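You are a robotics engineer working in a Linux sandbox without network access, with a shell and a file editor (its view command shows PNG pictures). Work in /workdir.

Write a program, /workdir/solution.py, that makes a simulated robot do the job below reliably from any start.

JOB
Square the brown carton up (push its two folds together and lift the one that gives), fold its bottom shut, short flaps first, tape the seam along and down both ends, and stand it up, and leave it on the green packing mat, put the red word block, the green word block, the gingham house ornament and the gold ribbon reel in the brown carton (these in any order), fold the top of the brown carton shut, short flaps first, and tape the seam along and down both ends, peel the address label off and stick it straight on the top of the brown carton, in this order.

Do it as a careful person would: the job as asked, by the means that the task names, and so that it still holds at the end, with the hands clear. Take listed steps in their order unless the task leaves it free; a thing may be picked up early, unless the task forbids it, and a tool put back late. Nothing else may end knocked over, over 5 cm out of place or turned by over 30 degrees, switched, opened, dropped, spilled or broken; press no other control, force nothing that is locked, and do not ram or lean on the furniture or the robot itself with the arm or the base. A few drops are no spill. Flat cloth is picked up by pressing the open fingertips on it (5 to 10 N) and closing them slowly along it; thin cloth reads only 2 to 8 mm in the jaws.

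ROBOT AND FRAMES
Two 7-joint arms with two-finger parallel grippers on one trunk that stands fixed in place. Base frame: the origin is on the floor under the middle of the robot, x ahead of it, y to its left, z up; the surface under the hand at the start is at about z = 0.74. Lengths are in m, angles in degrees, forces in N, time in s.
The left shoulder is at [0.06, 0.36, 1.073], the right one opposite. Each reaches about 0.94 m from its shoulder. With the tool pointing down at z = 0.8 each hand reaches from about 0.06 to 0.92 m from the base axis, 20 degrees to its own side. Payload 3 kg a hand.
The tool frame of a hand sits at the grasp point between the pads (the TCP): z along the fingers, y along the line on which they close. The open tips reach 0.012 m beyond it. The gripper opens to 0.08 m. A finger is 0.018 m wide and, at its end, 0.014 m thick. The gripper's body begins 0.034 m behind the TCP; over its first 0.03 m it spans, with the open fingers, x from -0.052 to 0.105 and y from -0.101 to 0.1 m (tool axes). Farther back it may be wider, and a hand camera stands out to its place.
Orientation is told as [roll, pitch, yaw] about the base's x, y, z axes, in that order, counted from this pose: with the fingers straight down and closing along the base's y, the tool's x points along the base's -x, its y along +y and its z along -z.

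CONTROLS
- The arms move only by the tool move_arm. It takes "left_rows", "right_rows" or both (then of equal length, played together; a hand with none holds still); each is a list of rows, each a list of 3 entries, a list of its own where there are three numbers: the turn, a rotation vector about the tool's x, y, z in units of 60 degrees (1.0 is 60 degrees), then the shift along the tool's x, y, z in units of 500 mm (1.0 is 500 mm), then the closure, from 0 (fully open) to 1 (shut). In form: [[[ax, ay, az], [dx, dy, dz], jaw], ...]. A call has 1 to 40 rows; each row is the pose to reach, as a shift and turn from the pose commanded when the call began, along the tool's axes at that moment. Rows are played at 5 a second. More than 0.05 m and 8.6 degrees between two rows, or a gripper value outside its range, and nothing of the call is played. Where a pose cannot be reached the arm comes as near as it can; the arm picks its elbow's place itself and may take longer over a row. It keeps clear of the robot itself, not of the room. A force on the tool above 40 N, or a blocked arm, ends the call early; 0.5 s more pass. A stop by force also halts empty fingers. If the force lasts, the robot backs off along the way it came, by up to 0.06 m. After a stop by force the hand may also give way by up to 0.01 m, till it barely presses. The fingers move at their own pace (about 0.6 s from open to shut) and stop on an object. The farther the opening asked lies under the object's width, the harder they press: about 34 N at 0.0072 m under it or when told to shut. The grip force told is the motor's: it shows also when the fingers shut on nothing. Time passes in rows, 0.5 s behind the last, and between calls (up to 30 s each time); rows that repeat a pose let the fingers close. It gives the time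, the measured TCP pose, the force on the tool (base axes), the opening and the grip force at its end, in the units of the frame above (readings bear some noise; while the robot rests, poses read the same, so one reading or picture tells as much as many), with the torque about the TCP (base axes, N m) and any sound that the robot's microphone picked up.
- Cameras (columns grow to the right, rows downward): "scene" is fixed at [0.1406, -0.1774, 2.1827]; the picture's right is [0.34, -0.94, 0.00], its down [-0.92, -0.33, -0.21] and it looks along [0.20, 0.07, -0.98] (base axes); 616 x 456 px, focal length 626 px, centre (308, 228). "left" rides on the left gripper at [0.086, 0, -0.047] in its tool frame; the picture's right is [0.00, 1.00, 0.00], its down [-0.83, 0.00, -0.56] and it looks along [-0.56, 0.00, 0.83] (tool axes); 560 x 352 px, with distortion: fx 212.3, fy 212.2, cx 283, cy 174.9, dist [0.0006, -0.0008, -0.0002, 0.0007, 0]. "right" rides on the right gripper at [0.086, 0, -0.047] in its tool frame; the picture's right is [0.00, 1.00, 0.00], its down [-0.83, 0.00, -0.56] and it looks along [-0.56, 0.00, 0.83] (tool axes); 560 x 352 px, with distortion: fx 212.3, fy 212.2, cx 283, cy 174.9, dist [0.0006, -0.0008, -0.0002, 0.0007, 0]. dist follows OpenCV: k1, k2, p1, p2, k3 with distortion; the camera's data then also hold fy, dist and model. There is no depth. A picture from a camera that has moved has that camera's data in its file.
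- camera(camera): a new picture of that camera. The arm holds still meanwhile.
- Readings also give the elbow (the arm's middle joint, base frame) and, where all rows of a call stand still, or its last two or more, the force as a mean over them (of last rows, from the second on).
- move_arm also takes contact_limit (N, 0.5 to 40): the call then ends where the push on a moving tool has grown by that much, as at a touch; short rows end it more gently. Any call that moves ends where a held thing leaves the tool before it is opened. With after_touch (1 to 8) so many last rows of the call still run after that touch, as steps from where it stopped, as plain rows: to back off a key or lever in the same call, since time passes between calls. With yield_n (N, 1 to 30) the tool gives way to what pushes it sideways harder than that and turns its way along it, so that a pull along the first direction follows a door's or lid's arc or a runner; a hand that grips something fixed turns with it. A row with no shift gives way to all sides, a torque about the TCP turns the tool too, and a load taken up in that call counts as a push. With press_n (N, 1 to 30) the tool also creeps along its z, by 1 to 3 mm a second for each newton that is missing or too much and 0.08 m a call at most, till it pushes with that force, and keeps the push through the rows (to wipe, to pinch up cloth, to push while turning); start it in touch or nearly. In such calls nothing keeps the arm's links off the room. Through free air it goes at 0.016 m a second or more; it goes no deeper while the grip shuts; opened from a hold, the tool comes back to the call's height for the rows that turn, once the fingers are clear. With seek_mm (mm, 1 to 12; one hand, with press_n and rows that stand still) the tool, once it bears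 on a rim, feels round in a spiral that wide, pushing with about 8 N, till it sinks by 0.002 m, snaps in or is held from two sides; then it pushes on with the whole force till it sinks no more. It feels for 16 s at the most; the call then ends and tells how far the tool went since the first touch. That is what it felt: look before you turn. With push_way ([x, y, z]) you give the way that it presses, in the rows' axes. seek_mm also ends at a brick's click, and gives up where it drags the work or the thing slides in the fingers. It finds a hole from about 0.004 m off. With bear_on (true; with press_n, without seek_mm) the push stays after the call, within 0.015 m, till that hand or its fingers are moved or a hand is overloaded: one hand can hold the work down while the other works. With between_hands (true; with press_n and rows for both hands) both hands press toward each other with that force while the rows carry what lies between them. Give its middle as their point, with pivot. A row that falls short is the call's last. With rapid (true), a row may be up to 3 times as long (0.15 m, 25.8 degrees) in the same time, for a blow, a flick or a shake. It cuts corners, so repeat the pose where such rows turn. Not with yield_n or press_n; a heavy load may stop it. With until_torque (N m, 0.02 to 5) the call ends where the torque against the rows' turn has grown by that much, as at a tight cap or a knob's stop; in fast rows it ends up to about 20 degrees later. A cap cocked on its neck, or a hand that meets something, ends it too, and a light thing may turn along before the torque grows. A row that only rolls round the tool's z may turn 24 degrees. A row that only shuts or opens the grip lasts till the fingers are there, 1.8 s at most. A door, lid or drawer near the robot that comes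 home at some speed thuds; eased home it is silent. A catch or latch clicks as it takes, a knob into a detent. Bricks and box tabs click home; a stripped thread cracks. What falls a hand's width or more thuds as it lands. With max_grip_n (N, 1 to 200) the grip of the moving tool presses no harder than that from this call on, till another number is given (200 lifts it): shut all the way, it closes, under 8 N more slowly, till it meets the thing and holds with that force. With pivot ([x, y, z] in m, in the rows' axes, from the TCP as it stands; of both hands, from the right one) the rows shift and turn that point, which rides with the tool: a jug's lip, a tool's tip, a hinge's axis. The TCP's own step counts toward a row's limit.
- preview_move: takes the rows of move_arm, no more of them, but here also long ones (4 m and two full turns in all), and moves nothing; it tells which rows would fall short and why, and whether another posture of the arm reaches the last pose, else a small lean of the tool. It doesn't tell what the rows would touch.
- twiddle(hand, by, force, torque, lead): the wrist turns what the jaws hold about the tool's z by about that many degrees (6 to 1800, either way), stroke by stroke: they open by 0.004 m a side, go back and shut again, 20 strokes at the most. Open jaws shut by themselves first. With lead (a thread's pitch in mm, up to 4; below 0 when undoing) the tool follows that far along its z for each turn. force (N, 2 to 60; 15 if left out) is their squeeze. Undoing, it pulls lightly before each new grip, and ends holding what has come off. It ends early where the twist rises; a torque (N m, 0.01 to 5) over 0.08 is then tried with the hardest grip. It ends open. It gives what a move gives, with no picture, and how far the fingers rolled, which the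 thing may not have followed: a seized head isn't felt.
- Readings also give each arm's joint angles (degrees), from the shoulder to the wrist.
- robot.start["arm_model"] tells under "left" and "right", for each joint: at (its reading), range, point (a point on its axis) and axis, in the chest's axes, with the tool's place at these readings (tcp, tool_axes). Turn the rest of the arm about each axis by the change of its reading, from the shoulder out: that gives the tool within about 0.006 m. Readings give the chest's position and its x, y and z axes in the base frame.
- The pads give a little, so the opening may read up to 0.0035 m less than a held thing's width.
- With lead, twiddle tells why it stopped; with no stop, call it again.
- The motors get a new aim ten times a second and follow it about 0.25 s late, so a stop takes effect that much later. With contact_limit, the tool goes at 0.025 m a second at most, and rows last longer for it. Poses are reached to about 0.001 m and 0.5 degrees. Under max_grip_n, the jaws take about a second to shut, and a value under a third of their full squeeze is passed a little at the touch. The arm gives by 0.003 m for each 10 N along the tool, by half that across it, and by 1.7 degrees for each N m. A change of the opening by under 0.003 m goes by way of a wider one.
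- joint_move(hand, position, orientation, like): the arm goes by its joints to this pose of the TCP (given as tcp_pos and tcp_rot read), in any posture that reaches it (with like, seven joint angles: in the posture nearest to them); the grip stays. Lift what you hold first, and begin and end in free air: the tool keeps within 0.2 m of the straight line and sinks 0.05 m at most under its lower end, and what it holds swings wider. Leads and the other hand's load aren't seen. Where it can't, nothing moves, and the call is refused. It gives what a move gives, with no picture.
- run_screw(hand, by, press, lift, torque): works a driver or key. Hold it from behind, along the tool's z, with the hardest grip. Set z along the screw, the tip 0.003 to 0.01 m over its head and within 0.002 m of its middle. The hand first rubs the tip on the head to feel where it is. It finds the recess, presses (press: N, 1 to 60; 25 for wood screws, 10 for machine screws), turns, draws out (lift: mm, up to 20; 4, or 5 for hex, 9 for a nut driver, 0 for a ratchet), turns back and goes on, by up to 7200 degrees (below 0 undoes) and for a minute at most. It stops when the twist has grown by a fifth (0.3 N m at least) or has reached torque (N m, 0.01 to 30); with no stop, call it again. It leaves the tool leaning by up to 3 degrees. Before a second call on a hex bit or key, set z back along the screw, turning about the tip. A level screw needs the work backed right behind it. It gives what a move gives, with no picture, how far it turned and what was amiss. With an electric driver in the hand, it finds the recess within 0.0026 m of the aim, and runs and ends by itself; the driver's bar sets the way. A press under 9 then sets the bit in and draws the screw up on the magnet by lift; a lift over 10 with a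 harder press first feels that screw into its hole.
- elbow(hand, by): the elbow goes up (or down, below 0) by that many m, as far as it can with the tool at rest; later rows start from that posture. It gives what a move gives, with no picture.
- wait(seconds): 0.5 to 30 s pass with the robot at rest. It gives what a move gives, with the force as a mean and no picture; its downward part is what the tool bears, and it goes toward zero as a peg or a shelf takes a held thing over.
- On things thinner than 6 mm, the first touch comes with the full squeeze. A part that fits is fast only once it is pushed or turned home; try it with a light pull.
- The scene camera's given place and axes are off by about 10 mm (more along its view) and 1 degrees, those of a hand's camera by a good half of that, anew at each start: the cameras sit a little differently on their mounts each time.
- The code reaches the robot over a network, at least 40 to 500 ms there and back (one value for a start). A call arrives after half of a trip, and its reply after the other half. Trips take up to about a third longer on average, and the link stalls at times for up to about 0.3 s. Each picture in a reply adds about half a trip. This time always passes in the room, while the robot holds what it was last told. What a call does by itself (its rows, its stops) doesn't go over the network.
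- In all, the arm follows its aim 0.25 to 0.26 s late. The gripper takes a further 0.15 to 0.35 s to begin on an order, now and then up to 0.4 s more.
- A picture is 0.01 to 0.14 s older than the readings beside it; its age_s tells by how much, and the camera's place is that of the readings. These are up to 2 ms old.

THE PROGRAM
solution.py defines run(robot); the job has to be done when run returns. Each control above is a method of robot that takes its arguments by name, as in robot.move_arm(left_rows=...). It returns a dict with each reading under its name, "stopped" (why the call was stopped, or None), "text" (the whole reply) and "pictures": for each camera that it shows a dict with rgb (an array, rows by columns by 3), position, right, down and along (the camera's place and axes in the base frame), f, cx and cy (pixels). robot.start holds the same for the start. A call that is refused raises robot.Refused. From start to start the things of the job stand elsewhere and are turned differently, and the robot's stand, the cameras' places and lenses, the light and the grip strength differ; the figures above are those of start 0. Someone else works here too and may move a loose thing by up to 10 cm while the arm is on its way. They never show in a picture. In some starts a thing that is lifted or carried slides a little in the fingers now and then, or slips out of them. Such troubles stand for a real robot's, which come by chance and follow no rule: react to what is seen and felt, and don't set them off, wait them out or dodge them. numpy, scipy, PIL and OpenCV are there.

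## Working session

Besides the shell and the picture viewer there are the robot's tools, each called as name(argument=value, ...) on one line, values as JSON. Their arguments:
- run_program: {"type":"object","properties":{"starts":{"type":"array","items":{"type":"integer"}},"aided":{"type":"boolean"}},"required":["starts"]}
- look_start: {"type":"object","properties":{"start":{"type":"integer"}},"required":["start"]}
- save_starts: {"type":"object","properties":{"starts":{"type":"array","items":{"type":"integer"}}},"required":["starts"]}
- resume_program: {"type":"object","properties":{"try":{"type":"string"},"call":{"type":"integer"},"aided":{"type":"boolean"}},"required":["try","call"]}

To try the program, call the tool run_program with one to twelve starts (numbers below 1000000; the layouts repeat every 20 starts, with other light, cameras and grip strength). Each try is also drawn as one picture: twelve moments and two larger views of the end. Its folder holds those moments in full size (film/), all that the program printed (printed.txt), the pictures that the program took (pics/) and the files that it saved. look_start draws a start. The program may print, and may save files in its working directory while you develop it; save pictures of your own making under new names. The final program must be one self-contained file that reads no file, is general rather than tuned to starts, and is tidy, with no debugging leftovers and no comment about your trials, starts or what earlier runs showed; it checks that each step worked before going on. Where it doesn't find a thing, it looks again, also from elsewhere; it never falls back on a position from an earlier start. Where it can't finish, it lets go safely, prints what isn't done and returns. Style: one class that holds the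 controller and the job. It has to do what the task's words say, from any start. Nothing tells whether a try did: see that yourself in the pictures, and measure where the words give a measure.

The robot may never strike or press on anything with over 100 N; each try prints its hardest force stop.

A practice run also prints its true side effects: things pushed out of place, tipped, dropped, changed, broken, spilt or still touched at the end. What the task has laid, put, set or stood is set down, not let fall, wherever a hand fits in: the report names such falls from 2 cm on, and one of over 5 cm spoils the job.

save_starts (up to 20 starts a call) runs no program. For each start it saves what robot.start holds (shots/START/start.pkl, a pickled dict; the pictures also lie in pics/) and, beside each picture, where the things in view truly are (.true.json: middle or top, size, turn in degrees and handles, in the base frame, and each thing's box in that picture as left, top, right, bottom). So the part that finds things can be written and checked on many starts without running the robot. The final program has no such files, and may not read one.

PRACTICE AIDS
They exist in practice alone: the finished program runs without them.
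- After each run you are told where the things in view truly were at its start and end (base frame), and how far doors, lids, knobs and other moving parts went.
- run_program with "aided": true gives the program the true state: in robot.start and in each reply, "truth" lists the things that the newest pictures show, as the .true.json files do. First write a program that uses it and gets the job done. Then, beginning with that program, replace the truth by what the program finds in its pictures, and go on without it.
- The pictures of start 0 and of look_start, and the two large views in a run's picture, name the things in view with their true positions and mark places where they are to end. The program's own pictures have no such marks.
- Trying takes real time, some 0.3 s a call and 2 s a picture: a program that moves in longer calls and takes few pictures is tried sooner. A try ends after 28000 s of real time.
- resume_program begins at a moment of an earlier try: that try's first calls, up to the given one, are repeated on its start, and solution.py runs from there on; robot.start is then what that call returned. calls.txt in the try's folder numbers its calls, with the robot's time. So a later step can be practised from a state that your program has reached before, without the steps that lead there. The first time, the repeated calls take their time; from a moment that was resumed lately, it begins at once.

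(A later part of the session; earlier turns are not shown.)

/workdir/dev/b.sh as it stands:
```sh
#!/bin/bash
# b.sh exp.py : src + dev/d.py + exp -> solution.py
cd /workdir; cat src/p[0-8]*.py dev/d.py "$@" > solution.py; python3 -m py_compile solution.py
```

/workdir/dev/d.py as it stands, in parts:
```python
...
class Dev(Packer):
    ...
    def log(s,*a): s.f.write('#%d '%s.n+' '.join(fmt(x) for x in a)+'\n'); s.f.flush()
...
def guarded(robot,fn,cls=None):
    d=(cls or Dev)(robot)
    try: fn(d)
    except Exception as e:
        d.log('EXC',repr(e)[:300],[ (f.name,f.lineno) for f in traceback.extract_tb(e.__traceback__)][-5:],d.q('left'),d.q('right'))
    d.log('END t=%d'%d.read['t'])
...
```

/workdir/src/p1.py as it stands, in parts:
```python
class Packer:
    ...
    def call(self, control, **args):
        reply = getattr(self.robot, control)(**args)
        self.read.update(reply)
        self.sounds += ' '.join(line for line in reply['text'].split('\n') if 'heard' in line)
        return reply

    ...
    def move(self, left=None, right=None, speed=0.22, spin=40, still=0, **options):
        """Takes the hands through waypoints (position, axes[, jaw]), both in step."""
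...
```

```bash
cd /workdir; sed -n '/== tape/,$p' runs/071_start121/log.txt | cut -c1-260 | head -40; echo; grep roller runs/071_start130/log.txt runs/071_start131/log.txt runs/071_start138/log.txt | cut -c1-330
```

```text
#248 == tape t=500
#251   gun True 0.78 [0.395,-0.558] -5 err [0.,-1.,1.]
#254   gun True 0.78 [0.394,-0.558] -5 err [-1.,-1.,0.]
#291   roller 269 1r 0r 0r 2r 3r 4r 4r 4r 4r 4r 5r 4r 4r 4r 4r 4r 4r 5r 4r 4r 5r 4r 0.024 (array([-38.,  22.,  12.]), 90)
#291 TROUBLE the tape roller does not find the carton [('tape', 1137), ('tape_seam', 1103), ('run_roller', 1590)] [58,25,-5,111,-42,26,78] [-16,42,38,81,44,91,60] bbf=90 btf=1 bw=89 fbf=90 lbf=91 rbf=92 rw=90
#295  ! heard: snap
#311   carton 0.66 0.67 [0.5,-0.162] -148 moved [-41.,-32.] [53, 52, 91, 85] err [0.1,-0.1] -0.3 [53, 53, 91, 91] w92
#314   gun True 0.76 [0.398,-0.488] -5 err [-0.,-2.,0.]
#317   gun True 0.78 [0.398,-0.488] -5 err [-0.,-2.,0.]
#353   roller 332 0r 0r 0r 1r 2r 3r 4r 4r 4r 4r 4r 4r 4r 4r 5r 4r 4r 4r 4r 4r 5r 0.024 (array([-36.,  21.,  11.]), 90)
#353 TROUBLE the tape roller does not find the carton [('tape', 1137), ('tape_seam', 1103), ('run_roller', 1590)] [65,25,-9,112,-40,25,76] [-25,32,40,98,48,87,54] bbf=90 btf=1 bw=90 fbf=90 lbf=91 rbf=91
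#357  ! heard: snap
#373   carton 0.64 0.64 [0.459,-0.188] -151 moved [-41.,-27.] [53, 52, 91, 85] err [0.7,-0.9] 0.0 [53, 53, 91, 91] w92
#376   gun True 0.76 [0.399,-0.49] -5 err [0.,-2.,1.]
#379   gun True 0.77 [0.399,-0.49] -5 err [-0.,-2.,1.]
#411   roller 394 1r 1r 1r 0r 1r 3r 3r 4r 3r 3r 4r 4r 4r 4r 4r 4r 4r 0.024 (array([-37.,  22.,  11.]), 90)
#411 TROUBLE the tape roller does not find the carton [('tape', 1137), ('tape_seam', 1103), ('run_roller', 1590)] [68,24,-7,113,-41,26,78] [1,19,4,109,62,95,44] bbf=90 btf=1 bw=91 fbf=90 ftf=0 lbf=91 rbf=91
#415  ! heard: snap
#431   carton 0.66 0.67 [0.419,-0.21] -153 moved [-39.,-22.] [53, 52, 90, 85] err [0.5,-0.6] 0.1 [53, 53, 91, 91] w92
#434   gun True 0.75 [0.401,-0.493] -4 err [1.,-1.,1.]
#437   gun True 0.78 [0.399,-0.494] -4 err [-1.,-2.,1.]
#472   roller 452 0r 0r 0r 2r 3r 3r 4r 4r 4r 4r 4r 4r 4r 4r 4r 4r 4r 4r 5r 4r 0.024 (array([-38.,  22.,  11.]), 89)
#472 TROUBLE the tape roller does not find the carton [('tape', 1137), ('tape_seam', 1103), ('run_roller', 1590)] [66,24,-1,112,-46,29,83] [-7,10,9,118,61,95,43] bbf=90 btf=1 bw=92 fbf=90 ftf=0 lbf=91 rbf=91
#476  ! heard: snap
#492   carton 0.64 0.64 [0.381,-0.231] -156 moved [-39.,-21.] [53, 52, 90, 84] err [0.8,-1.] -0.4 [53, 53, 91, 91] w92
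#495   gun True 0.74 [0.401,-0.496] -3 err [-0.,-2.,0.]
#498   gun True 0.77 [0.401,-0.496] -3 err [-0.,-2.,0.]
#504   REFUSED right [-17,18,9,146,100,-1,-106] [0.453,-0.499,1.099] None [-17,18,9,146,100,-1,-106]
#505   REFUSED right [-17,18,9,146,100,-1,-106] [0.453,-0.499,1.159] None [-17,18,9,146,100,-1,-106]
#506   REFUSED right [-17,18,9,146,100,-1,-106] [0.453,-0.619,1.219] None [-17,18,9,146,100,-1,-106]
#506 TROUBLE the right arm finds no way [('tape', 1136), ('take_gun', 1043)] [17,-25,1,143,0,62,18] [-17,18,9,146,100,-1,-106] bbf=53 btf=0 bw=92 lbf=91 lw=87 rbf=91
#518 END t=1030

runs/071_start130/log.txt:#234   roller 216 0r 0r 1r 0r 1r 2r 4r 4r 4r 4r 5r 4r 4r 5r 4r 5r 5r 5r 0.023 (array([-37.,  20.,  12.]), 90)
runs/071_start130/log.txt:#254   roller 235 1r 1r 0r 1r 0r 3r 7r 9r 5r 5r 7r 7r 3r 6r 7r 7r 6r 7r 8r 0.022 (array([-39.,  17.,  12.]), 90)
runs/071_start130/log.txt:#272   roller 256 7r 7r 8r 9r 11r 10r 9r 5r 8r 8r 6r 6r 6r 6r 7r 7r 0.022 (array([-39.,  17.,  12.]), 90)
runs/071_start130/log.txt:#287   roller 276 0r 0r 0r 0r 1r 5r 4r 6r 5r 7r 6r 0.022 (array([-39.,  17.,  12.]), 90)
runs/071_start130/log.txt:#550   roller 536 0r 0r 0r 0r 0r 2r 4r 4r 5r 4r 5r 5r 5r 5r 0.022 (array([-39.,  19.,  12.]), 90)
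runs/071_start130/log.txt:#571   roller 551 0r 1r 0r 1r 0r 0r 6r 7r 6r 4r 7r 8r 8r 5r 5r 7r 7r 7r 7r 8r 0.022 (array([-40.,  17.,  12.]), 90)
runs/071_start130/log.txt:#592   roller 573 6r 8r 7r 9r 9r 12r 8r 9r 5r 5r 8r 5r 9r 8r 5r 7r 6r 7r 7r 0.022 (array([-39.,  18.,  12.]), 90)
runs/071_start130/log.txt:#609   roller 596 0r 0r 1r 0r 1r 4r 6r 6r 4r 6r 6r 4r 6rS 0.022 (array([-39.,  17.,  12.]), 90)
runs/071_start131/log.txt:#228   roller 215 0r 0r 0r 0r 2r 3r 4r 4r 5r 5r 5r 5r 5r 0.022 (array([-38.,  18.,  12.]), 90)
runs/071_start131/log.txt:#249   roller 229 0r 0r 1r 1r 0r 4r 7r 7r 8r 5r 4r 7r 6r 4r 8r 7r 6r 7r 7r 8r 0.022 (array([-40.,  17.,  13.]), 90)
runs/071_start131/log.txt:#267   roller 251 6r 6r 10r 10r 9r 10r 8r 9r 7r 8r 4r 7r 8r 6r 6r 7r 0.022 (array([-39.,  18.,  12.]), 90)
runs/071_start131/log.txt:#284   roller 271 0r 0r 1r 0r 2r 4r 5r 6r 5r 6r 4r 5r 6r 0.022 (array([-40.,  17.,  13.]), 90)
runs/071_start131/log.txt:#569   roller 556 0r 0r 0r 0r 0r 2r 3r 4r 5r 5r 5r 5r 5r 0.022 (array([-39.,  18.,  11.]), 91)
runs/071_start131/log.txt:#589   roller 570 0r 0r 1r 1r 0r 2r 8r 7r 5r 5r 7r 8r 5r 4r 8r 6r 7r 10r 8r 0.022 (array([-39.,  17.,  12.]), 90)
runs/071_start131/log.txt:#609   roller 591 8r 6r 8r 8r 13r 6r 12r 3r 4r 11r 7r 7r 6r 8r 5r 7r 7r 8r 0.022 (array([-39.,  17.,  12.]), 90)
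runs/071_start131/log.txt:#624   roller 613 0r 0r 0r 0r 3r 5r 5r 5r 5r 6r 6rS 0.022 (array([-39.,  17.,  12.]), 90)
runs/071_start138/log.txt:#240   roller 227 0r 0r 0r 0r 0r 1r 3r 4r 5r 5r 5r 5r 5r 0.022 (array([-37.,  17.,  11.]), 90)
runs/071_start138/log.txt:#262   roller 241 0r 0r 0r 0r 0r 0r 3r 6r 10r 4r 4r 8r 7r 5r 5r 7r 7r 8r 5r 7r 8r 0.022 (array([-37.,  18.,  11.]), 90)
runs/071_start138/log.txt:#279   roller 264 8r 8r 8r 9r 11r 10r 9r 4r 8r 7r 8r 7r 6r 6r 6r 0.022 (array([-37.,  17.,  11.]), 90)
runs/071_start138/log.txt:#296   roller 283 0r 0r 0r 2r 5r 5r 5r 6r 6r 5r 5r 7r 6r 0.022 (array([-37.,  17.,  11.]), 90)
```

```bash
cd /workdir; ls runs/071_start121 | head -80 | tr '\n' ' '; sed -n 248,300p runs/071_start121/calls.txt | cut -c1-200; cat dev/k9.py; cat dev/kin.py
```

```text
calls.txt film film.png log.txt look_160.pkl look_176.pkl look_192.pkl look_204.pkl look_216.pkl look_232.pkl look_244.pkl look_307.pkl look_369.pkl look_427.pkl look_488.pkl p003_left.json p003_left.png p004_right.json p004_right.png p006_left.json p006_left.png p007_right.json p007_right.png p009_left.json p009_left.png p010_right.json p010_right.png p012_left.json p012_left.png p013_right.json p013_right.png p017_left.json p017_left.png p019_right.json p019_right.png p022_right.json p022_right.png p025_right.json p025_right.png p071_left.json p071_left.png p073_right.json p073_right.png p076_right.json p076_right.png p079_right.json p079_right.png p094_left.json p094_left.png p096_right.json p096_right.png p105_left.json p105_left.png p107_right.json p107_right.png p162_left.json p162_left.png p164_right.json p164_right.png p178_left.json p178_left.png p180_right.json p180_right.png p194_left.json p194_left.png p196_right.json p196_right.png p206_left.json p206_left.png p208_right.json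 p208_right.png p218_left.json p218_left.png p220_right.json p220_right.png p234_left.json p234_left.png p236_right.json p236_right.png p246_left.json 248 518.1 s move_arm
249 519.8 s move_arm
250 522.2 s move_arm
251 525.4 s joint_move
252 527.7 s joint_move
253 532.2 s move_arm
254 533.8 s joint_move
255 537.1 s move_arm
256 539.7 s move_arm
257 543.4 s move_arm
258 544.2 s move_arm
259 546.5 s move_arm
260 547.5 s move_arm
261 549.2 s move_arm
262 550.8 s move_arm
263 552.5 s move_arm
264 554.1 s move_arm
265 555.8 s move_arm
266 557.4 s move_arm
267 559.1 s move_arm
268 560.7 s move_arm
269 562.4 s move_arm
270 564.0 s move_arm
271 565.6 s move_arm
272 567.5 s move_arm
273 569.2 s move_arm
274 570.8 s move_arm
275 572.5 s move_arm
276 574.1 s move_arm
277 575.7 s move_arm
278 577.4 s move_arm
279 579.0 s move_arm
280 580.7 s move_arm
281 582.3 s move_arm
282 584.2 s move_arm
283 585.6 s move_arm
284 587.1 s move_arm
285 589.2 s move_arm
286 590.5 s move_arm
287 592.6 s joint_move
288 596.6 s move_arm
289 598.7 s joint_move
290 602.8 s joint_move
291 605.2 s move_arm
292 606.9 s move_arm
293 608.3 s move_arm
294 611.0 s move_arm
295 612.8 s joint_move
296 613.0 s camera
297 615.5 s joint_move
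298 615.6 s camera
299 618.2 s joint_move
300 618.4 s camera
from mock import *
A=kin.ARM['right']
for l in range(20):
    m=Mock(l); place,yaw=m.things['tape gun']
    p,R=Packer.gun_grasp(place,yaw); out=[]
    az=bearing(p-0.21*R[:,2]-vec(0.06,-0.36,0))
    for sw in (0,1,-1):
        like=[az-35*sw,15,35*sw,125,70*sw,40,az-yaw-70*sw]
        q=A.ik(p+0.25*Z,R,np.clip(like,A.lo,A.hi),null=0.02)[0]
        ms,qs=A.path([(p+z*Z,R) for z in np.linspace(0.25,0,26)],q)
        out.append('%s->%s m%d dq%d'%(qs[0].round().astype(int).tolist(),qs[-1].round().astype(int).tolist(),ms.min(),abs(np.diff(qs,axis=0)).max()))
    print(l,p.round(2)[:2],int(yaw),' | '.join(out).replace(', ',','))
import numpy as np, pickle, sys
sys.path.insert(0,'/workdir/dev')
from core import *
AM=pickle.load(open('/workdir/shots/0/start.pkl','rb'))['arm_model']
CH=V(0,0,1.0729)
def rod(a,t):
    K=np.array([[0,-a[2],a[1]],[a[2],0,-a[0]],[-a[1],a[0],0]]); return np.eye(3)+np.sin(t)*K+(1-np.cos(t))*K@K
class Arm:
    def __init__(s,h):
        m=AM[h]; s.q0=np.array(m['at']); s.lo,s.hi=np.array(m['range']).T
        s.P=np.array(m['point'])+CH; s.A=np.array([unit(a) for a in m['axis']]); s.t=np.array(m['tcp'])+CH; s.R=Rot.from_matrix(np.array(m['tool_axes']).T).as_matrix()
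    def fk(s,q):
        R=np.eye(3); t=np.zeros(3); P=[];A=[]
        for i in range(7):
            P.append(R@s.P[i]+t); A.append(R@s.A[i])
            Ri=rod(s.A[i],np.radians(q[i]-s.q0[i])); t=t+R@(s.P[i]-Ri@s.P[i]); R=R@Ri
        return R@s.t+t,R@s.R,np.array(P),np.array(A)
    def ik(s,p,R,q,it=60,null=0.3):
        q=np.array(q,float); mid=(s.lo+s.hi)/2; half=(s.hi-s.lo)/2
        for k in range(it):
            t,Rr,P,A=s.fk(q)
            e=np.r_[p-t,0.3*Rot.from_matrix(R@Rr.T).as_rotvec()]
            J=np.vstack([np.cross(A,t-P).T,0.3*A.T])
            Ji=J.T@np.linalg.inv(J@J.T+1e-4*np.eye(6))
            g=-((q-mid)/half)**5*(null if k<it-8 else 0)
            dq=Ji@e+(np.eye(7)-Ji@J)@g
            dq*=min(1,0.3/(np.abs(dq).max()+1e-9))
            q=np.clip(q+np.degrees(dq),s.lo,s.hi)
        t,Rr,P,A=s.fk(q)
        err=np.linalg.norm(p-t)+0.3*np.linalg.norm(Rot.from_matrix(R@Rr.T).as_rotvec())
        return q,err,np.minimum(q-s.lo,s.hi-q).min(),P
    def sols(s,p,R,n=12,seed=0):
        rng=np.random.default_rng(seed); out=[]
        for k in range(n):
            q=s.q0+(rng.normal(size=7)*V(50,30,50,20,70,40,80) if k else 0)
            q,err,m,P=s.ik(p,R,np.clip(q,s.lo,s.hi))
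            if err<0.002 and P[3][2]>0.95 and all(np.abs(q-o[0]).max()>40 for o in out): out.append((q,m,P))
        return sorted(out,key=lambda o:-o[1])
    def path(s,poses,q):
        ms=[];qs=[]
        for p,R in poses:
            q,err,m,P=s.ik(p,R,q,it=25)
            ms.append(m if err<0.002 else -err*1000); qs.append(q)
        return np.array(ms),np.array(qs)
ARM={h:Arm(h) for h in HANDS}
```

```bash
cd /workdir; cat > dev/y7.py <<'E'
def job(d):
    d.move(left=(*d.aim['left'],1.0),right=(*d.aim['right'],1.0),still=6,max_grip_n=200); a=d.read['right_grip_force']; d.call('wait',seconds=2); d.log(a,d.read['left_grip_force'],d.read['right_grip_force'])
def run(robot): guarded(robot,job,Dev)
E
dev/b.sh dev/y7.py
```

```text
(no output)
```

run_program(starts=[121,200,201,202,203,204,205,206,207,208,209,210], aided=true)

```text
start 121: the program ran to its end; ended at 6 s after 2 calls; force stops 0; side effects: none; picture: runs/073_start121/film.png
truly, at the start (base frame, m): green packing mat top [0.466, -0.185, 0.74], turned -90.0 degrees; red word block middle [0.34, 0.088, 0.758], turned -98.0 degrees; brown carton inside top [0.354, -0.174, 0.818], turned -73.0 degrees; green word block middle [0.342, 0.201, 0.758], turned 87.0 degrees; gingham house ornament middle [0.513, 0.034, 0.751], turned -8.0 degrees; gold ribbon reel middle [0.44, 0.174, 0.754], turned -46.0 degrees; address label middle [0.633, 0.122, 0.815], turned -73.0 degrees; brown carton back top flap middle [0.526, -0.278, 0.751], turned to 0.0 degrees (shut 90.0, open 0.0); brown carton back wall middle [0.441, -0.304, 0.751], turned to 178.0 degrees (shut 90.0, open 0.0); brown carton front top flap middle [0.482, -0.135, 0.742], turned to 0.0 degrees (shut 90.0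, open 0.0); brown carton left top flap middle [0.468, -0.102, 0.748], turned to 0.0 degrees (shut 90.0, open 0.0); brown carton left wall middle [0.386, -0.127, 0.748], turned to 2.0 degrees (shut 90.0, open 0.0); label feeder middle [0.669, 0.133, 0.777], turned -73.0 degrees; brown carton back bottom flap middle [0.356, -0.33, 0.751], turned to 0.0 degrees (shut 90.0, open 0.0); brown carton front bottom flap middle [0.312, -0.187, 0.742], turned to 0.0 degrees (shut 90.0, open 0.0); brown carton left bottom flap middle [0.305, -0.152, 0.748], turned to 0.0 degrees (shut 90.0, open 0.0)
truly, at the end (base frame, m): green packing mat top [0.466, -0.185, 0.74], turned -90.0 degrees; red word block middle [0.34, 0.088, 0.758], turned -98.0 degrees; brown carton inside top [0.354, -0.174, 0.818], turned -73.0 degrees; green word block middle [0.342, 0.201, 0.758], turned 87.0 degrees; gingham house ornament middle [0.513, 0.034, 0.751], turned -8.0 degrees; gold ribbon reel middle [0.44, 0.174, 0.754], turned -46.0 degrees; address label middle [0.633, 0.122, 0.815], turned -73.0 degrees; brown carton back top flap middle [0.526, -0.278, 0.751], turned to 0.0 degrees (shut 90.0, open 0.0); brown carton back wall middle [0.441, -0.304, 0.751], turned to 178.0 degrees (shut 90.0, open 0.0); brown carton front top flap middle [0.482, -0.135, 0.742], turned to 0.0 degrees (shut 90.0, open 0.0); brown carton left top flap middle [0.468, -0.102, 0.748], turned to 0.0 degrees (shut 90.0, open 0.0); brown carton left wall middle [0.386, -0.127, 0.748], turned to 2.0 degrees (shut 90.0, open 0.0); label feeder middle [0.669, 0.133, 0.777], turned -73.0 degrees; brown carton back bottom flap middle [0.356, -0.33, 0.751], turned to 0.0 degrees (shut 90.0, open 0.0); brown carton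 front bottom flap middle [0.312, -0.187, 0.742], turned to 0.0 degrees (shut 90.0, open 0.0); brown carton left bottom flap middle [0.305, -0.152, 0.748], turned to 0.0 degrees (shut 90.0, open 0.0)
truly, parts that move: brown carton back top flap turns from 90 (shut) to 0 (open) degrees: 0 at the start, 0 to 0 on the way, 0 at the end; brown carton back wall turns from 90 (shut) to 0 (open) degrees: 178 at the start, 178 to 178 on the way, 178 at the end; brown carton front top flap turns from 90 (shut) to 0 (open) degrees: 0 at the start, 0 to 0 on the way, 0 at the end; brown carton left top flap turns from 90 (shut) to 0 (open) degrees: 0 at the start, 0 to 0 on the way, 0 at the end; brown carton left wall turns from 90 (shut) to 0 (open) degrees: 2 at the start, 2 to 2 on the way, 2 at the end; brown carton back bottom flap turns from 90 (shut) to 0 (open) degrees: 0 at the start, 0 to 0 on the way, 0 at the end; brown carton front bottom flap turns from 90 (shut) to 0 (open) degrees: 0 at the start, 0 to 0 on the way, 0 at the end; brown carton left bottom flap turns from 90 (shut) to 0 (open) degrees: 0 at the start, 0 to 0 on the way, 0 at the end

start 200: the program ran to its end; ended at 6 s after 2 calls; force stops 0; side effects: none; picture: runs/073_start200/film.png
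truly, at the start (base frame, m): brown carton middle [0.46, -0.153, 0.742], turned -80.0 degrees; green packing mat top [0.466, -0.185, 0.74], turned -90.0 degrees; red word block middle [0.48, 0.196, 0.758], turned 6.0 degrees; brown carton inside top [0.416, -0.161, 0.818], turned -80.0 degrees; green word block middle [0.363, 0.279, 0.758], turned -130.0 degrees; gingham house ornament middle [0.381, 0.039, 0.751], turned -166.0 degrees; gold ribbon reel middle [0.38, 0.152, 0.754], turned 53.0 degrees; address label middle [0.611, 0.14, 0.815], turned -110.0 degrees; brown carton back top flap middle [0.574, -0.286, 0.751], turned to 0.0 degrees (shut 90.0, open 0.0); brown carton front top flap middle [0.548, -0.138, 0.742], turned to 0.0 degrees (shut 90.0, open 0.0); brown carton back wall middle [0.486, -0.301, 0.751], turned to 178.0 degrees (shut 90.0, open 0.0); brown carton left top flap middle [0.538, -0.104, 0.748], turned to 0.0 degrees (shut 90.0, open 0.0); brown carton left wall middle [0.454, -0.119, 0.748], turned to 2.0 degrees (shut 90.0, open 0.0); label feeder middle [0.647, 0.127, 0.777], turned -110.0 degrees; carton leaflet middle [0.868, -0.277, 0.873], turned -83.0 degrees; brown carton back bottom flap middle [0.398, -0.316, 0.751], turned to 0.0 degrees (shut 90.0, open 0.0)
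truly, at the end (base frame, m): brown carton middle [0.46, -0.153, 0.742], turned -80.0 degrees; green packing mat top [0.466, -0.185, 0.74], turned -90.0 degrees; red word block middle [0.48, 0.196, 0.758], turned 6.0 degrees; brown carton inside top [0.416, -0.161, 0.818], turned -80.0 degrees; green word block middle [0.363, 0.279, 0.758], turned -130.0 degrees; gingham house ornament middle [0.381, 0.039, 0.751], turned -166.0 degrees; gold ribbon reel middle [0.38, 0.152, 0.754], turned 53.0 degrees; address label middle [0.611, 0.14, 0.815], turned -110.0 degrees; brown carton back top flap middle [0.574, -0.286, 0.751], turned to 0.0 degrees (shut 90.0, open 0.0); brown carton front top flap middle [0.548, -0.138, 0.742], turned to 0.0 degrees (shut 90.0, open 0.0); brown carton back wall middle [0.486, -0.301, 0.751], turned to 178.0 degrees (shut 90.0, open 0.0); brown carton left top flap middle [0.538, -0.104, 0.748], turned to 0.0 degrees (shut 90.0, open 0.0); brown carton left wall middle [0.454, -0.119, 0.748], turned to 2.0 degrees (shut 90.0, open 0.0); label feeder middle [0.647, 0.127, 0.777], turned -110.0 degrees; carton leaflet middle [0.868, -0.277, 0.873], turned -83.0 degrees; brown carton back bottom flap middle [0.398, -0.316, 0.751], turned to 0.0 degrees (shut 90.0, open 0.0)
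truly, parts that move: brown carton back top flap turns from 90 (shut) to 0 (open) degrees: 0 at the start, 0 to 0 on the way, 0 at the end; brown carton front top flap turns from 90 (shut) to 0 (open) degrees: 0 at the start, 0 to 0 on the way, 0 at the end; brown carton back wall turns from 90 (shut) to 0 (open) degrees: 178 at the start, 178 to 178 on the way, 178 at the end; brown carton left top flap turns from 90 (shut) to 0 (open) degrees: 0 at the start, 0 to 0 on the way, 0 at the end; brown carton left wall turns from 90 (shut) to 0 (open) degrees: 2 at the start, 2 to 2 on the way, 2 at the end; brown carton back bottom flap turns from 90 (shut) to 0 (open) degrees: 0 at the start, 0 to 0 on the way, 0 at the end

start 201: the program ran to its end; ended at 6 s after 2 calls; force stops 0; side effects: none; picture: runs/073_start201/film.png
truly, at the start (base frame, m): brown carton middle [0.397, -0.161, 0.742], turned -73.0 degrees; green packing mat top [0.466, -0.185, 0.74], turned -90.0 degrees; red word block middle [0.34, 0.088, 0.758], turned -98.0 degrees; brown carton inside top [0.354, -0.174, 0.818], turned -73.0 degrees; green word block middle [0.342, 0.201, 0.758], turned 87.0 degrees; gingham house ornament middle [0.513, 0.035, 0.751], turned -8.0 degrees; gold ribbon reel middle [0.44, 0.174, 0.754], turned -46.0 degrees; address label middle [0.633, 0.122, 0.815], turned -73.0 degrees; brown carton back top flap middle [0.526, -0.278, 0.751], turned to 0.0 degrees (shut 90.0, open 0.0); brown carton back wall middle [0.441, -0.304, 0.751], turned to 178.0 degrees (shut 90.0, open 0.0); brown carton front top flap middle [0.482, -0.134, 0.742], turned to 0.0 degrees (shut 90.0, open 0.0); brown carton left top flap middle [0.468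, -0.102, 0.748], turned to 0.0 degrees (shut 90.0, open 0.0); brown carton left wall middle [0.386, -0.127, 0.748], turned to 2.0 degrees (shut 90.0, open 0.0); label feeder middle [0.669, 0.134, 0.777], turned -73.0 degrees; brown carton back bottom flap middle [0.356, -0.33, 0.751], turned to 0.0 degrees (shut 90.0, open 0.0); red tape gun middle [0.493, -0.475, 0.769], turned -8.0 degrees
truly, at the end (base frame, m): brown carton middle [0.397, -0.161, 0.742], turned -73.0 degrees; green packing mat top [0.466, -0.185, 0.74], turned -90.0 degrees; red word block middle [0.34, 0.088, 0.758], turned -98.0 degrees; brown carton inside top [0.354, -0.174, 0.818], turned -73.0 degrees; green word block middle [0.342, 0.201, 0.758], turned 87.0 degrees; gingham house ornament middle [0.513, 0.035, 0.751], turned -8.0 degrees; gold ribbon reel middle [0.44, 0.174, 0.754], turned -46.0 degrees; address label middle [0.633, 0.122, 0.815], turned -73.0 degrees; brown carton back top flap middle [0.526, -0.278, 0.751], turned to 0.0 degrees (shut 90.0, open 0.0); brown carton back wall middle [0.441, -0.304, 0.751], turned to 178.0 degrees (shut 90.0, open 0.0); brown carton front top flap middle [0.482, -0.134, 0.742], turned to 0.0 degrees (shut 90.0, open 0.0); brown carton left top flap middle [0.468, -0.102, 0.748], turned to 0.0 degrees (shut 90.0, open 0.0); brown carton left wall middle [0.386, -0.127, 0.748], turned to 2.0 degrees (shut 90.0, open 0.0); label feeder middle [0.669, 0.134, 0.777], turned -73.0 degrees; brown carton back bottom flap middle [0.356, -0.33, 0.751], turned to 0.0 degrees (shut 90.0, open 0.0); red tape gun middle [0.493, -0.475, 0.769], turned -8.0 degrees
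truly, parts that move: brown carton back top flap turns from 90 (shut) to 0 (open) degrees: 0 at the start, 0 to 0 on the way, 0 at the end; brown carton back wall turns from 90 (shut) to 0 (open) degrees: 178 at the start, 178 to 178 on the way, 178 at the end; brown carton front top flap turns from 90 (shut) to 0 (open) degrees: 0 at the start, 0 to 0 on the way, 0 at the end; brown carton left top flap turns from 90 (shut) to 0 (open) degrees: 0 at the start, 0 to 0 on the way, 0 at the end; brown carton left wall turns from 90 (shut) to 0 (open) degrees: 2 at the start, 2 to 2 on the way, 2 at the end; brown carton back bottom flap turns from 90 (shut) to 0 (open) degrees: 0 at the start, 0 to 0 on the way, 0 at the end

start 202: the program ran to its end; ended at 6 s after 2 calls; force stops 0; side effects: none; picture: runs/073_start202/film.png
truly, at the start (base frame, m): brown carton middle [0.488, -0.127, 0.742], turned -106.0 degrees; green packing mat top [0.516, -0.135, 0.74], turned -90.0 degrees; red word block middle [0.375, 0.141, 0.758], turned 21.0 degrees; brown carton inside top [0.445, -0.115, 0.818], turned -106.0 degrees; green word block middle [0.399, 0.253, 0.758], turned -101.0 degrees; gingham house ornament middle [0.518, 0.153, 0.751], turned 92.0 degrees; gold ribbon reel middle [0.527, 0.248, 0.754], turned 137.0 degrees; address label middle [0.654, 0.126, 0.815], turned -86.0 degrees; brown carton front top flap middle [0.573, -0.151, 0.742], turned to 0.0 degrees (shut 90.0, open 0.0); brown carton left top flap middle [0.579, -0.116, 0.748], turned to 0.0 degrees (shut 90.0, open 0.0); brown carton back top flap middle [0.533, -0.295, 0.751], turned to 0.0 degrees (shut 90.0, open 0.0); brown carton left wall middle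 [0.497, -0.093, 0.748], turned to 2.0 degrees (shut 90.0, open 0.0); brown carton back wall middle [0.448, -0.271, 0.751], turned to 178.0 degrees (shut 90.0, open 0.0); brown carton left bottom flap middle [0.415, -0.07, 0.748], turned to 0.0 degrees (shut 90.0, open 0.0); brown carton front bottom flap middle [0.402, -0.103, 0.742], turned to 0.0 degrees (shut 90.0, open 0.0); carton leaflet middle [0.892, -0.149, 0.873], turned -86.0 degrees
truly, at the end (base frame, m): brown carton middle [0.488, -0.127, 0.742], turned -106.0 degrees; green packing mat top [0.516, -0.135, 0.74], turned -90.0 degrees; red word block middle [0.375, 0.141, 0.758], turned 21.0 degrees; brown carton inside top [0.445, -0.115, 0.818], turned -106.0 degrees; green word block middle [0.399, 0.253, 0.758], turned -101.0 degrees; gingham house ornament middle [0.518, 0.153, 0.751], turned 92.0 degrees; gold ribbon reel middle [0.527, 0.248, 0.754], turned 137.0 degrees; address label middle [0.654, 0.126, 0.815], turned -86.0 degrees; brown carton front top flap middle [0.573, -0.151, 0.742], turned to 0.0 degrees (shut 90.0, open 0.0); brown carton left top flap middle [0.579, -0.116, 0.748], turned to 0.0 degrees (shut 90.0, open 0.0); brown carton back top flap middle [0.533, -0.295, 0.751], turned to 0.0 degrees (shut 90.0, open 0.0); brown carton left wall middle [0.497, -0.093, 0.748], turned to 2.0 degrees (shut 90.0, open 0.0); brown carton back wall middle [0.448, -0.271, 0.751], turned to 178.0 degrees (shut 90.0, open 0.0); brown carton left bottom flap middle [0.415, -0.07, 0.748], turned to 0.0 degrees (shut 90.0, open 0.0); brown carton front bottom flap middle [0.402, -0.103, 0.742], turned to 0.0 degrees (shut 90.0, open 0.0); carton leaflet middle [0.892, -0.149, 0.873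], turned -86.0 degrees
truly, parts that move: brown carton front top flap turns from 90 (shut) to 0 (open) degrees: 0 at the start, 0 to 0 on the way, 0 at the end; brown carton left top flap turns from 90 (shut) to 0 (open) degrees: 0 at the start, 0 to 0 on the way, 0 at the end; brown carton back top flap turns from 90 (shut) to 0 (open) degrees: 0 at the start, 0 to 0 on the way, 0 at the end; brown carton left wall turns from 90 (shut) to 0 (open) degrees: 2 at the start, 2 to 2 on the way, 2 at the end; brown carton back wall turns from 90 (shut) to 0 (open) degrees: 178 at the start, 178 to 178 on the way, 178 at the end; brown carton left bottom flap turns from 90 (shut) to 0 (open) degrees: 0 at the start, 0 to 0 on the way, 0 at the end; brown carton front bottom flap turns from 90 (shut) to 0 (open) degrees: 0 at the start, 0 to 0 on the way, 0 at the end

start 203: the program ran to its end; ended at 6 s after 2 calls; force stops 0; side effects: none; picture: runs/073_start203/film.png
truly, at the start (base frame, m): brown carton middle [0.538, -0.194, 0.742], turned -58.0 degrees; green packing mat top [0.516, -0.235, 0.74], turned -90.0 degrees; red word block middle [0.42, 0.044, 0.758], turned -64.0 degrees; brown carton inside top [0.501, -0.218, 0.818], turned -58.0 degrees; green word block middle [0.406, 0.152, 0.758], turned -90.0 degrees; gingham house ornament middle [0.521, 0.051, 0.751], turned -126.0 degrees; gold ribbon reel middle [0.535, 0.152, 0.754], turned -126.0 degrees; address label middle [0.723, 0.031, 0.815], turned -75.0 degrees; brown carton back wall middle [0.618, -0.321, 0.751], turned to 178.0 degrees (shut 90.0, open 0.0); brown carton back bottom flap middle [0.543, -0.368, 0.751], turned to 0.0 degrees (shut 90.0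, open 0.0); brown carton front bottom flap middle [0.463, -0.241, 0.742], turned to 0.0 degrees (shut 90.0, open 0.0); brown carton left wall middle [0.52, -0.164, 0.748], turned to 2.0 degrees (shut 90.0, open 0.0); brown carton left bottom flap middle [0.448, -0.209, 0.748], turned to 0.0 degrees (shut 90.0, open 0.0); brown carton back top flap middle [0.693, -0.274, 0.751], turned to 0.0 degrees (shut 90.0, open 0.0); brown carton front top flap middle [0.614, -0.147, 0.742], turned to 0.0 degrees (shut 90.0, open 0.0); brown carton left top flap middle [0.592, -0.119, 0.748], turned to 0.0 degrees (shut 90.0, open 0.0)
truly, at the end (base frame, m): brown carton middle [0.538, -0.194, 0.742], turned -58.0 degrees; green packing mat top [0.516, -0.235, 0.74], turned -90.0 degrees; red word block middle [0.42, 0.044, 0.758], turned -64.0 degrees; brown carton inside top [0.501, -0.218, 0.818], turned -58.0 degrees; green word block middle [0.406, 0.152, 0.758], turned -90.0 degrees; gingham house ornament middle [0.521, 0.051, 0.751], turned -126.0 degrees; gold ribbon reel middle [0.535, 0.152, 0.754], turned -126.0 degrees; address label middle [0.723, 0.031, 0.815], turned -75.0 degrees; brown carton back wall middle [0.618, -0.321, 0.751], turned to 178.0 degrees (shut 90.0, open 0.0); brown carton back bottom flap middle [0.543, -0.368, 0.751], turned to 0.0 degrees (shut 90.0, open 0.0); brown carton front bottom flap middle [0.463, -0.241, 0.742], turned to 0.0 degrees (shut 90.0, open 0.0); brown carton left wall middle [0.52, -0.164, 0.748], turned to 2.0 degrees (shut 90.0, open 0.0); brown carton left bottom flap middle [0.448, -0.209, 0.748], turned to 0.0 degrees (shut 90.0, open 0.0); brown carton back top flap middle [0.693, -0.274, 0.751], turned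 to 0.0 degrees (shut 90.0, open 0.0); brown carton front top flap middle [0.614, -0.147, 0.742], turned to 0.0 degrees (shut 90.0, open 0.0); brown carton left top flap middle [0.592, -0.119, 0.748], turned to 0.0 degrees (shut 90.0, open 0.0)
truly, parts that move: brown carton back wall turns from 90 (shut) to 0 (open) degrees: 178 at the start, 178 to 178 on the way, 178 at the end; brown carton back bottom flap turns from 90 (shut) to 0 (open) degrees: 0 at the start, 0 to 0 on the way, 0 at the end; brown carton front bottom flap turns from 90 (shut) to 0 (open) degrees: 0 at the start, 0 to 0 on the way, 0 at the end; brown carton left wall turns from 90 (shut) to 0 (open) degrees: 2 at the start, 2 to 2 on the way, 2 at the end; brown carton left bottom flap turns from 90 (shut) to 0 (open) degrees: 0 at the start, 0 to 0 on the way, 0 at the end; brown carton back top flap turns from 90 (shut) to 0 (open) degrees: 0 at the start, 0 to 0 on the way, 0 at the end; brown carton front top flap turns from 90 (shut) to 0 (open) degrees: 0 at the start, 0 to 0 on the way, 0 at the end; brown carton left top flap turns from 90 (shut) to 0 (open) degrees: 0 at the start, 0 to 0 on the way, 0 at the end

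start 204: the program ran to its end; ended at 6 s after 2 calls; force stops 0; side effects: none; picture: runs/073_start204/film.png
truly, at the start (base frame, m): brown carton middle [0.479, -0.127, 0.742], turned -86.0 degrees; green packing mat top [0.566, -0.185, 0.74], turned -90.0 degrees; red word block middle [0.457, 0.063, 0.758], turned -95.0 degrees; brown carton inside top [0.435, -0.13, 0.818], turned -86.0 degrees; green word block middle [0.449, 0.203, 0.758], turned 51.0 degrees; gingham house ornament middle [0.604, 0.044, 0.751], turned 140.0 degrees; gold ribbon reel middle [0.572, 0.172, 0.754], turned 41.0 degrees; address label middle [0.663, 0.166, 0.815], turned -90.0 degrees; label feeder middle [0.701, 0.166, 0.777], turned -90.0 degrees; brown carton back top flap middle [0.578, -0.271, 0.751], turned to 0.0 degrees (shut 90.0, open 0.0); brown carton back wall middle [0.489, -0.277, 0.751], turned to 178.0 degrees (shut 90.0, open 0.0); brown carton front top flap middle [0.568, -0.122, 0.742], turned to 0.0 degrees (shut 90.0, open 0.0); brown carton left top flap middle [0.562, -0.087, 0.748], turned to 0.0 degrees (shut 90.0, open 0.0); brown carton left wall middle [0.477, -0.092, 0.748], turned to 2.0 degrees (shut 90.0, open 0.0); brown carton back bottom flap middle [0.4, -0.282, 0.751], turned to 0.0 degrees (shut 90.0, open 0.0); brown carton front bottom flap middle [0.391, -0.133, 0.742], turned to 0.0 degrees (shut 90.0, open 0.0)
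truly, at the end (base frame, m): brown carton middle [0.479, -0.127, 0.742], turned -86.0 degrees; green packing mat top [0.566, -0.185, 0.74], turned -90.0 degrees; red word block middle [0.457, 0.063, 0.758], turned -95.0 degrees; brown carton inside top [0.435, -0.13, 0.818], turned -86.0 degrees; green word block middle [0.449, 0.203, 0.758], turned 51.0 degrees; gingham house ornament middle [0.604, 0.044, 0.751], turned 140.0 degrees; gold ribbon reel middle [0.572, 0.172, 0.754], turned 41.0 degrees; address label middle [0.663, 0.166, 0.815], turned -90.0 degrees; label feeder middle [0.701, 0.166, 0.777], turned -90.0 degrees; brown carton back top flap middle [0.578, -0.271, 0.751], turned to 0.0 degrees (shut 90.0, open 0.0); brown carton back wall middle [0.489, -0.277, 0.751], turned to 178.0 degrees (shut 90.0, open 0.0); brown carton front top flap middle [0.568, -0.122, 0.742], turned to 0.0 degrees (shut 90.0, open 0.0); brown carton left top flap middle [0.562, -0.087, 0.748], turned to 0.0 degrees (shut 90.0, open 0.0); brown carton left wall middle [0.477, -0.092, 0.748], turned to 2.0 degrees (shut 90.0, open 0.0); brown carton back bottom flap middle [0.4, -0.282, 0.751], turned to 0.0 degrees (shut 90.0, open 0.0); brown carton front bottom flap middle [0.391, -0.133, 0.742], turned to 0.0 degrees (shut 90.0, open 0.0)
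truly, parts that move: brown carton back top flap turns from 90 (shut) to 0 (open) degrees: 0 at the start, 0 to 0 on the way, 0 at the end; brown carton back wall turns from 90 (shut) to 0 (open) degrees: 178 at the start, 178 to 178 on the way, 178 at the end; brown carton front top flap turns from 90 (shut) to 0 (open) degrees: 0 at the start, 0 to 0 on the way, 0 at the end; brown carton left top flap turns from 90 (shut) to 0 (open) degrees: 0 at the start, 0 to 0 on the way, 0 at the end; brown carton left wall turns from 90 (shut) to 0 (open) degrees: 2 at the start, 2 to 2 on the way, 2 at the end; brown carton back bottom flap turns from 90 (shut) to 0 (open) degrees: 0 at the start, 0 to 0 on the way, 0 at the end; brown carton front bottom flap turns from 90 (shut) to 0 (open) degrees: 0 at the start, 0 to 0 on the way, 0 at the end

start 205: the program ran to its end; ended at 6 s after 2 calls; force stops 0; side effects: none; picture: runs/073_start205/film.png
truly, at the start (base frame, m): brown carton middle [0.409, -0.03, 0.742], turned -56.0 degrees; green packing mat top [0.466, -0.135, 0.74], turned -90.0 degrees; red word block middle [0.505, 0.267, 0.758], turned 0.0 degrees; brown carton inside top [0.372, -0.055, 0.818], turned -56.0 degrees; green word block middle [0.331, 0.302, 0.758], turned 72.0 degrees; gingham house ornament middle [0.526, 0.181, 0.751], turned 36.0 degrees; gold ribbon reel middle [0.347, 0.184, 0.754], turned -24.0 degrees; address label middle [0.68, 0.126, 0.815], turned -60.0 degrees; carton leaflet middle [0.826, -0.18, 0.873], turned -93.0 degrees; brown carton back top flap middle [0.566, -0.105, 0.751], turned to 0.0 degrees (shut 90.0, open 0.0); brown carton back wall middle [0.492, -0.154, 0.751], turned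 to 178.0 degrees (shut 90.0, open 0.0); label feeder middle [0.713, 0.145, 0.777], turned -60.0 degrees; brown carton back bottom flap middle [0.419, -0.204, 0.751], turned to 0.0 degrees (shut 90.0, open 0.0); brown carton left top flap middle [0.46, 0.047, 0.748], turned to 0.0 degrees (shut 90.0, open 0.0); brown carton front top flap middle [0.483, 0.02, 0.742], turned to 0.0 degrees (shut 90.0, open 0.0); red tape gun middle [0.494, -0.472, 0.769], turned 20.0 degrees
truly, at the end (base frame, m): brown carton middle [0.409, -0.03, 0.742], turned -56.0 degrees; green packing mat top [0.466, -0.135, 0.74], turned -90.0 degrees; red word block middle [0.505, 0.267, 0.758], turned 0.0 degrees; brown carton inside top [0.372, -0.055, 0.818], turned -56.0 degrees; green word block middle [0.331, 0.302, 0.758], turned 72.0 degrees; gingham house ornament middle [0.526, 0.181, 0.751], turned 36.0 degrees; gold ribbon reel middle [0.347, 0.184, 0.754], turned -24.0 degrees; address label middle [0.68, 0.126, 0.815], turned -60.0 degrees; carton leaflet middle [0.826, -0.18, 0.873], turned -93.0 degrees; brown carton back top flap middle [0.566, -0.105, 0.751], turned to 0.0 degrees (shut 90.0, open 0.0); brown carton back wall middle [0.492, -0.154, 0.751], turned to 178.0 degrees (shut 90.0, open 0.0); label feeder middle [0.713, 0.145, 0.777], turned -60.0 degrees; brown carton back bottom flap middle [0.419, -0.204, 0.751], turned to 0.0 degrees (shut 90.0, open 0.0); brown carton left top flap middle [0.46, 0.047, 0.748], turned to 0.0 degrees (shut 90.0, open 0.0); brown carton front top flap middle [0.483, 0.02, 0.742], turned to 0.0 degrees (shut 90.0, open 0.0); red tape gun middle [0.494, -0.472, 0.769], turned 20.0 degrees
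truly, parts that move: brown carton back top flap turns from 90 (shut) to 0 (open) degrees: 0 at the start, 0 to 0 on the way, 0 at the end; brown carton back wall turns from 90 (shut) to 0 (open) degrees: 178 at the start, 178 to 178 on the way, 178 at the end; brown carton back bottom flap turns from 90 (shut) to 0 (open) degrees: 0 at the start, 0 to 0 on the way, 0 at the end; brown carton left top flap turns from 90 (shut) to 0 (open) degrees: 0 at the start, 0 to 0 on the way, 0 at the end; brown carton front top flap turns from 90 (shut) to 0 (open) degrees: 0 at the start, 0 to 0 on the way, 0 at the end

start 206: the program ran to its end; ended at 5 s after 2 calls; force stops 0; side effects: none; picture: runs/073_start206/film.png
truly, at the start (base frame, m): brown carton middle [0.499, -0.117, 0.742], turned -58.0 degrees; green packing mat top [0.466, -0.185, 0.74], turned -90.0 degrees; red word block middle [0.386, 0.069, 0.758], turned -143.0 degrees; brown carton inside top [0.461, -0.141, 0.818], turned -58.0 degrees; green word block middle [0.341, 0.173, 0.758], turned 46.0 degrees; gingham house ornament middle [0.503, 0.115, 0.751], turned -48.0 degrees; gold ribbon reel middle [0.514, 0.214, 0.754], turned -178.0 degrees; address label middle [0.633, 0.108, 0.815], turned -59.0 degrees; brown carton back bottom flap middle [0.504, -0.291, 0.751], turned to 0.0 degrees (shut 90.0, open 0.0); brown carton back wall middle [0.579, -0.243, 0.751], turned to 178.0 degrees (shut 90.0, open 0.0); brown carton front bottom flap middle [0.424, -0.164, 0.742], turned to 0.0 degrees (shut 90.0, open 0.0); brown carton back top flap middle [0.654, -0.196, 0.751], turned to 0.0 degrees (shut 90.0, open 0.0); brown carton left bottom flap middle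 [0.408, -0.132, 0.748], turned to 0.0 degrees (shut 90.0, open 0.0); brown carton left wall middle [0.48, -0.087, 0.748], turned to 2.0 degrees (shut 90.0, open 0.0); label feeder middle [0.666, 0.127, 0.777], turned -59.0 degrees; brown carton front top flap middle [0.574, -0.069, 0.742], turned to 0.0 degrees (shut 90.0, open 0.0)
truly, at the end (base frame, m): brown carton middle [0.499, -0.117, 0.742], turned -58.0 degrees; green packing mat top [0.466, -0.185, 0.74], turned -90.0 degrees; red word block middle [0.386, 0.069, 0.758], turned -143.0 degrees; brown carton inside top [0.461, -0.141, 0.818], turned -58.0 degrees; green word block middle [0.341, 0.173, 0.758], turned 46.0 degrees; gingham house ornament middle [0.503, 0.115, 0.751], turned -48.0 degrees; gold ribbon reel middle [0.514, 0.214, 0.754], turned -178.0 degrees; address label middle [0.633, 0.108, 0.815], turned -59.0 degrees; brown carton back bottom flap middle [0.504, -0.291, 0.751], turned to 0.0 degrees (shut 90.0, open 0.0); brown carton back wall middle [0.579, -0.243, 0.751], turned to 178.0 degrees (shut 90.0, open 0.0); brown carton front bottom flap middle [0.424, -0.164, 0.742], turned to 0.0 degrees (shut 90.0, open 0.0); brown carton back top flap middle [0.654, -0.196, 0.751], turned to 0.0 degrees (shut 90.0, open 0.0); brown carton left bottom flap middle [0.408, -0.132, 0.748], turned to 0.0 degrees (shut 90.0, open 0.0); brown carton left wall middle [0.48, -0.087, 0.748], turned to 2.0 degrees (shut 90.0, open 0.0); label feeder middle [0.666, 0.127, 0.777], turned -59.0 degrees; brown carton front top flap middle [0.574, -0.069, 0.742], turned to 0.0 degrees (shut 90.0, open 0.0)
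truly, parts that move: brown carton back bottom flap turns from 90 (shut) to 0 (open) degrees: 0 at the start, 0 to 0 on the way, 0 at the end; brown carton back wall turns from 90 (shut) to 0 (open) degrees: 178 at the start, 178 to 178 on the way, 178 at the end; brown carton front bottom flap turns from 90 (shut) to 0 (open) degrees: 0 at the start, 0 to 0 on the way, 0 at the end; brown carton back top flap turns from 90 (shut) to 0 (open) degrees: 0 at the start, 0 to 0 on the way, 0 at the end; brown carton left bottom flap turns from 90 (shut) to 0 (open) degrees: 0 at the start, 0 to 0 on the way, 0 at the end; brown carton left wall turns from 90 (shut) to 0 (open) degrees: 2 at the start, 2 to 2 on the way, 2 at the end; brown carton front top flap turns from 90 (shut) to 0 (open) degrees: 0 at the start, 0 to 0 on the way, 0 at the end

start 207: the program ran to its end; ended at 5 s after 2 calls; force stops 0; side effects: none; picture: runs/073_start207/film.png
truly, at the start (base frame, m): green packing mat top [0.466, -0.085, 0.74], turned -90.0 degrees; red word block middle [0.359, 0.167, 0.758], turned 104.0 degrees; brown carton inside top [0.335, -0.094, 0.818], turned -86.0 degrees; green word block middle [0.338, 0.36, 0.758], turned 61.0 degrees; gingham house ornament middle [0.483, 0.135, 0.751], turned 5.0 degrees; gold ribbon reel middle [0.427, 0.279, 0.754], turned 76.0 degrees; address label middle [0.578, 0.225, 0.815], turned -94.0 degrees; brown carton back top flap middle [0.48, -0.234, 0.751], turned to 0.0 degrees (shut 90.0, open 0.0); label feeder middle [0.616, 0.223, 0.777], turned -94.0 degrees; brown carton front top flap middle [0.468, -0.084, 0.742], turned to 0.0 degrees (shut 90.0, open 0.0); brown carton back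 wall middle [0.391, -0.24, 0.751], turned to 178.0 degrees (shut 90.0, open 0.0); brown carton left top flap middle [0.462, -0.05, 0.748], turned to 0.0 degrees (shut 90.0, open 0.0); red tape gun middle [0.479, -0.423, 0.769], turned -2.0 degrees; brown carton left wall middle [0.377, -0.056, 0.748], turned to 2.0 degrees (shut 90.0, open 0.0); carton leaflet middle [0.822, -0.058, 0.873], turned -92.0 degrees; brown carton back bottom flap middle [0.302, -0.247, 0.751], turned to 0.0 degrees (shut 90.0, open 0.0)
truly, at the end (base frame, m): green packing mat top [0.466, -0.085, 0.74], turned -90.0 degrees; red word block middle [0.359, 0.167, 0.758], turned 104.0 degrees; brown carton inside top [0.335, -0.094, 0.818], turned -86.0 degrees; green word block middle [0.338, 0.36, 0.758], turned 61.0 degrees; gingham house ornament middle [0.483, 0.135, 0.751], turned 5.0 degrees; gold ribbon reel middle [0.427, 0.279, 0.754], turned 76.0 degrees; address label middle [0.578, 0.225, 0.815], turned -94.0 degrees; brown carton back top flap middle [0.48, -0.234, 0.751], turned to 0.0 degrees (shut 90.0, open 0.0); label feeder middle [0.616, 0.223, 0.777], turned -94.0 degrees; brown carton front top flap middle [0.468, -0.084, 0.742], turned to 0.0 degrees (shut 90.0, open 0.0); brown carton back wall middle [0.391, -0.24, 0.751], turned to 178.0 degrees (shut 90.0, open 0.0); brown carton left top flap middle [0.462, -0.05, 0.748], turned to 0.0 degrees (shut 90.0, open 0.0); red tape gun middle [0.479, -0.423, 0.769], turned -2.0 degrees; brown carton left wall middle [0.377, -0.056, 0.748], turned to 2.0 degrees (shut 90.0, open 0.0); carton leaflet middle [0.822, -0.058, 0.873], turned -92.0 degrees; brown carton back bottom flap middle [0.302, -0.247, 0.751],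 turned to 0.0 degrees (shut 90.0, open 0.0)
truly, parts that move: brown carton back top flap turns from 90 (shut) to 0 (open) degrees: 0 at the start, 0 to 0 on the way, 0 at the end; brown carton front top flap turns from 90 (shut) to 0 (open) degrees: 0 at the start, 0 to 0 on the way, 0 at the end; brown carton back wall turns from 90 (shut) to 0 (open) degrees: 178 at the start, 178 to 178 on the way, 178 at the end; brown carton left top flap turns from 90 (shut) to 0 (open) degrees: 0 at the start, 0 to 0 on the way, 0 at the end; brown carton left wall turns from 90 (shut) to 0 (open) degrees: 2 at the start, 2 to 2 on the way, 2 at the end; brown carton back bottom flap turns from 90 (shut) to 0 (open) degrees: 0 at the start, 0 to 0 on the way, 0 at the end

start 208: the program ran to its end; ended at 6 s after 2 calls; force stops 0; side effects: none; picture: runs/073_start208/film.png
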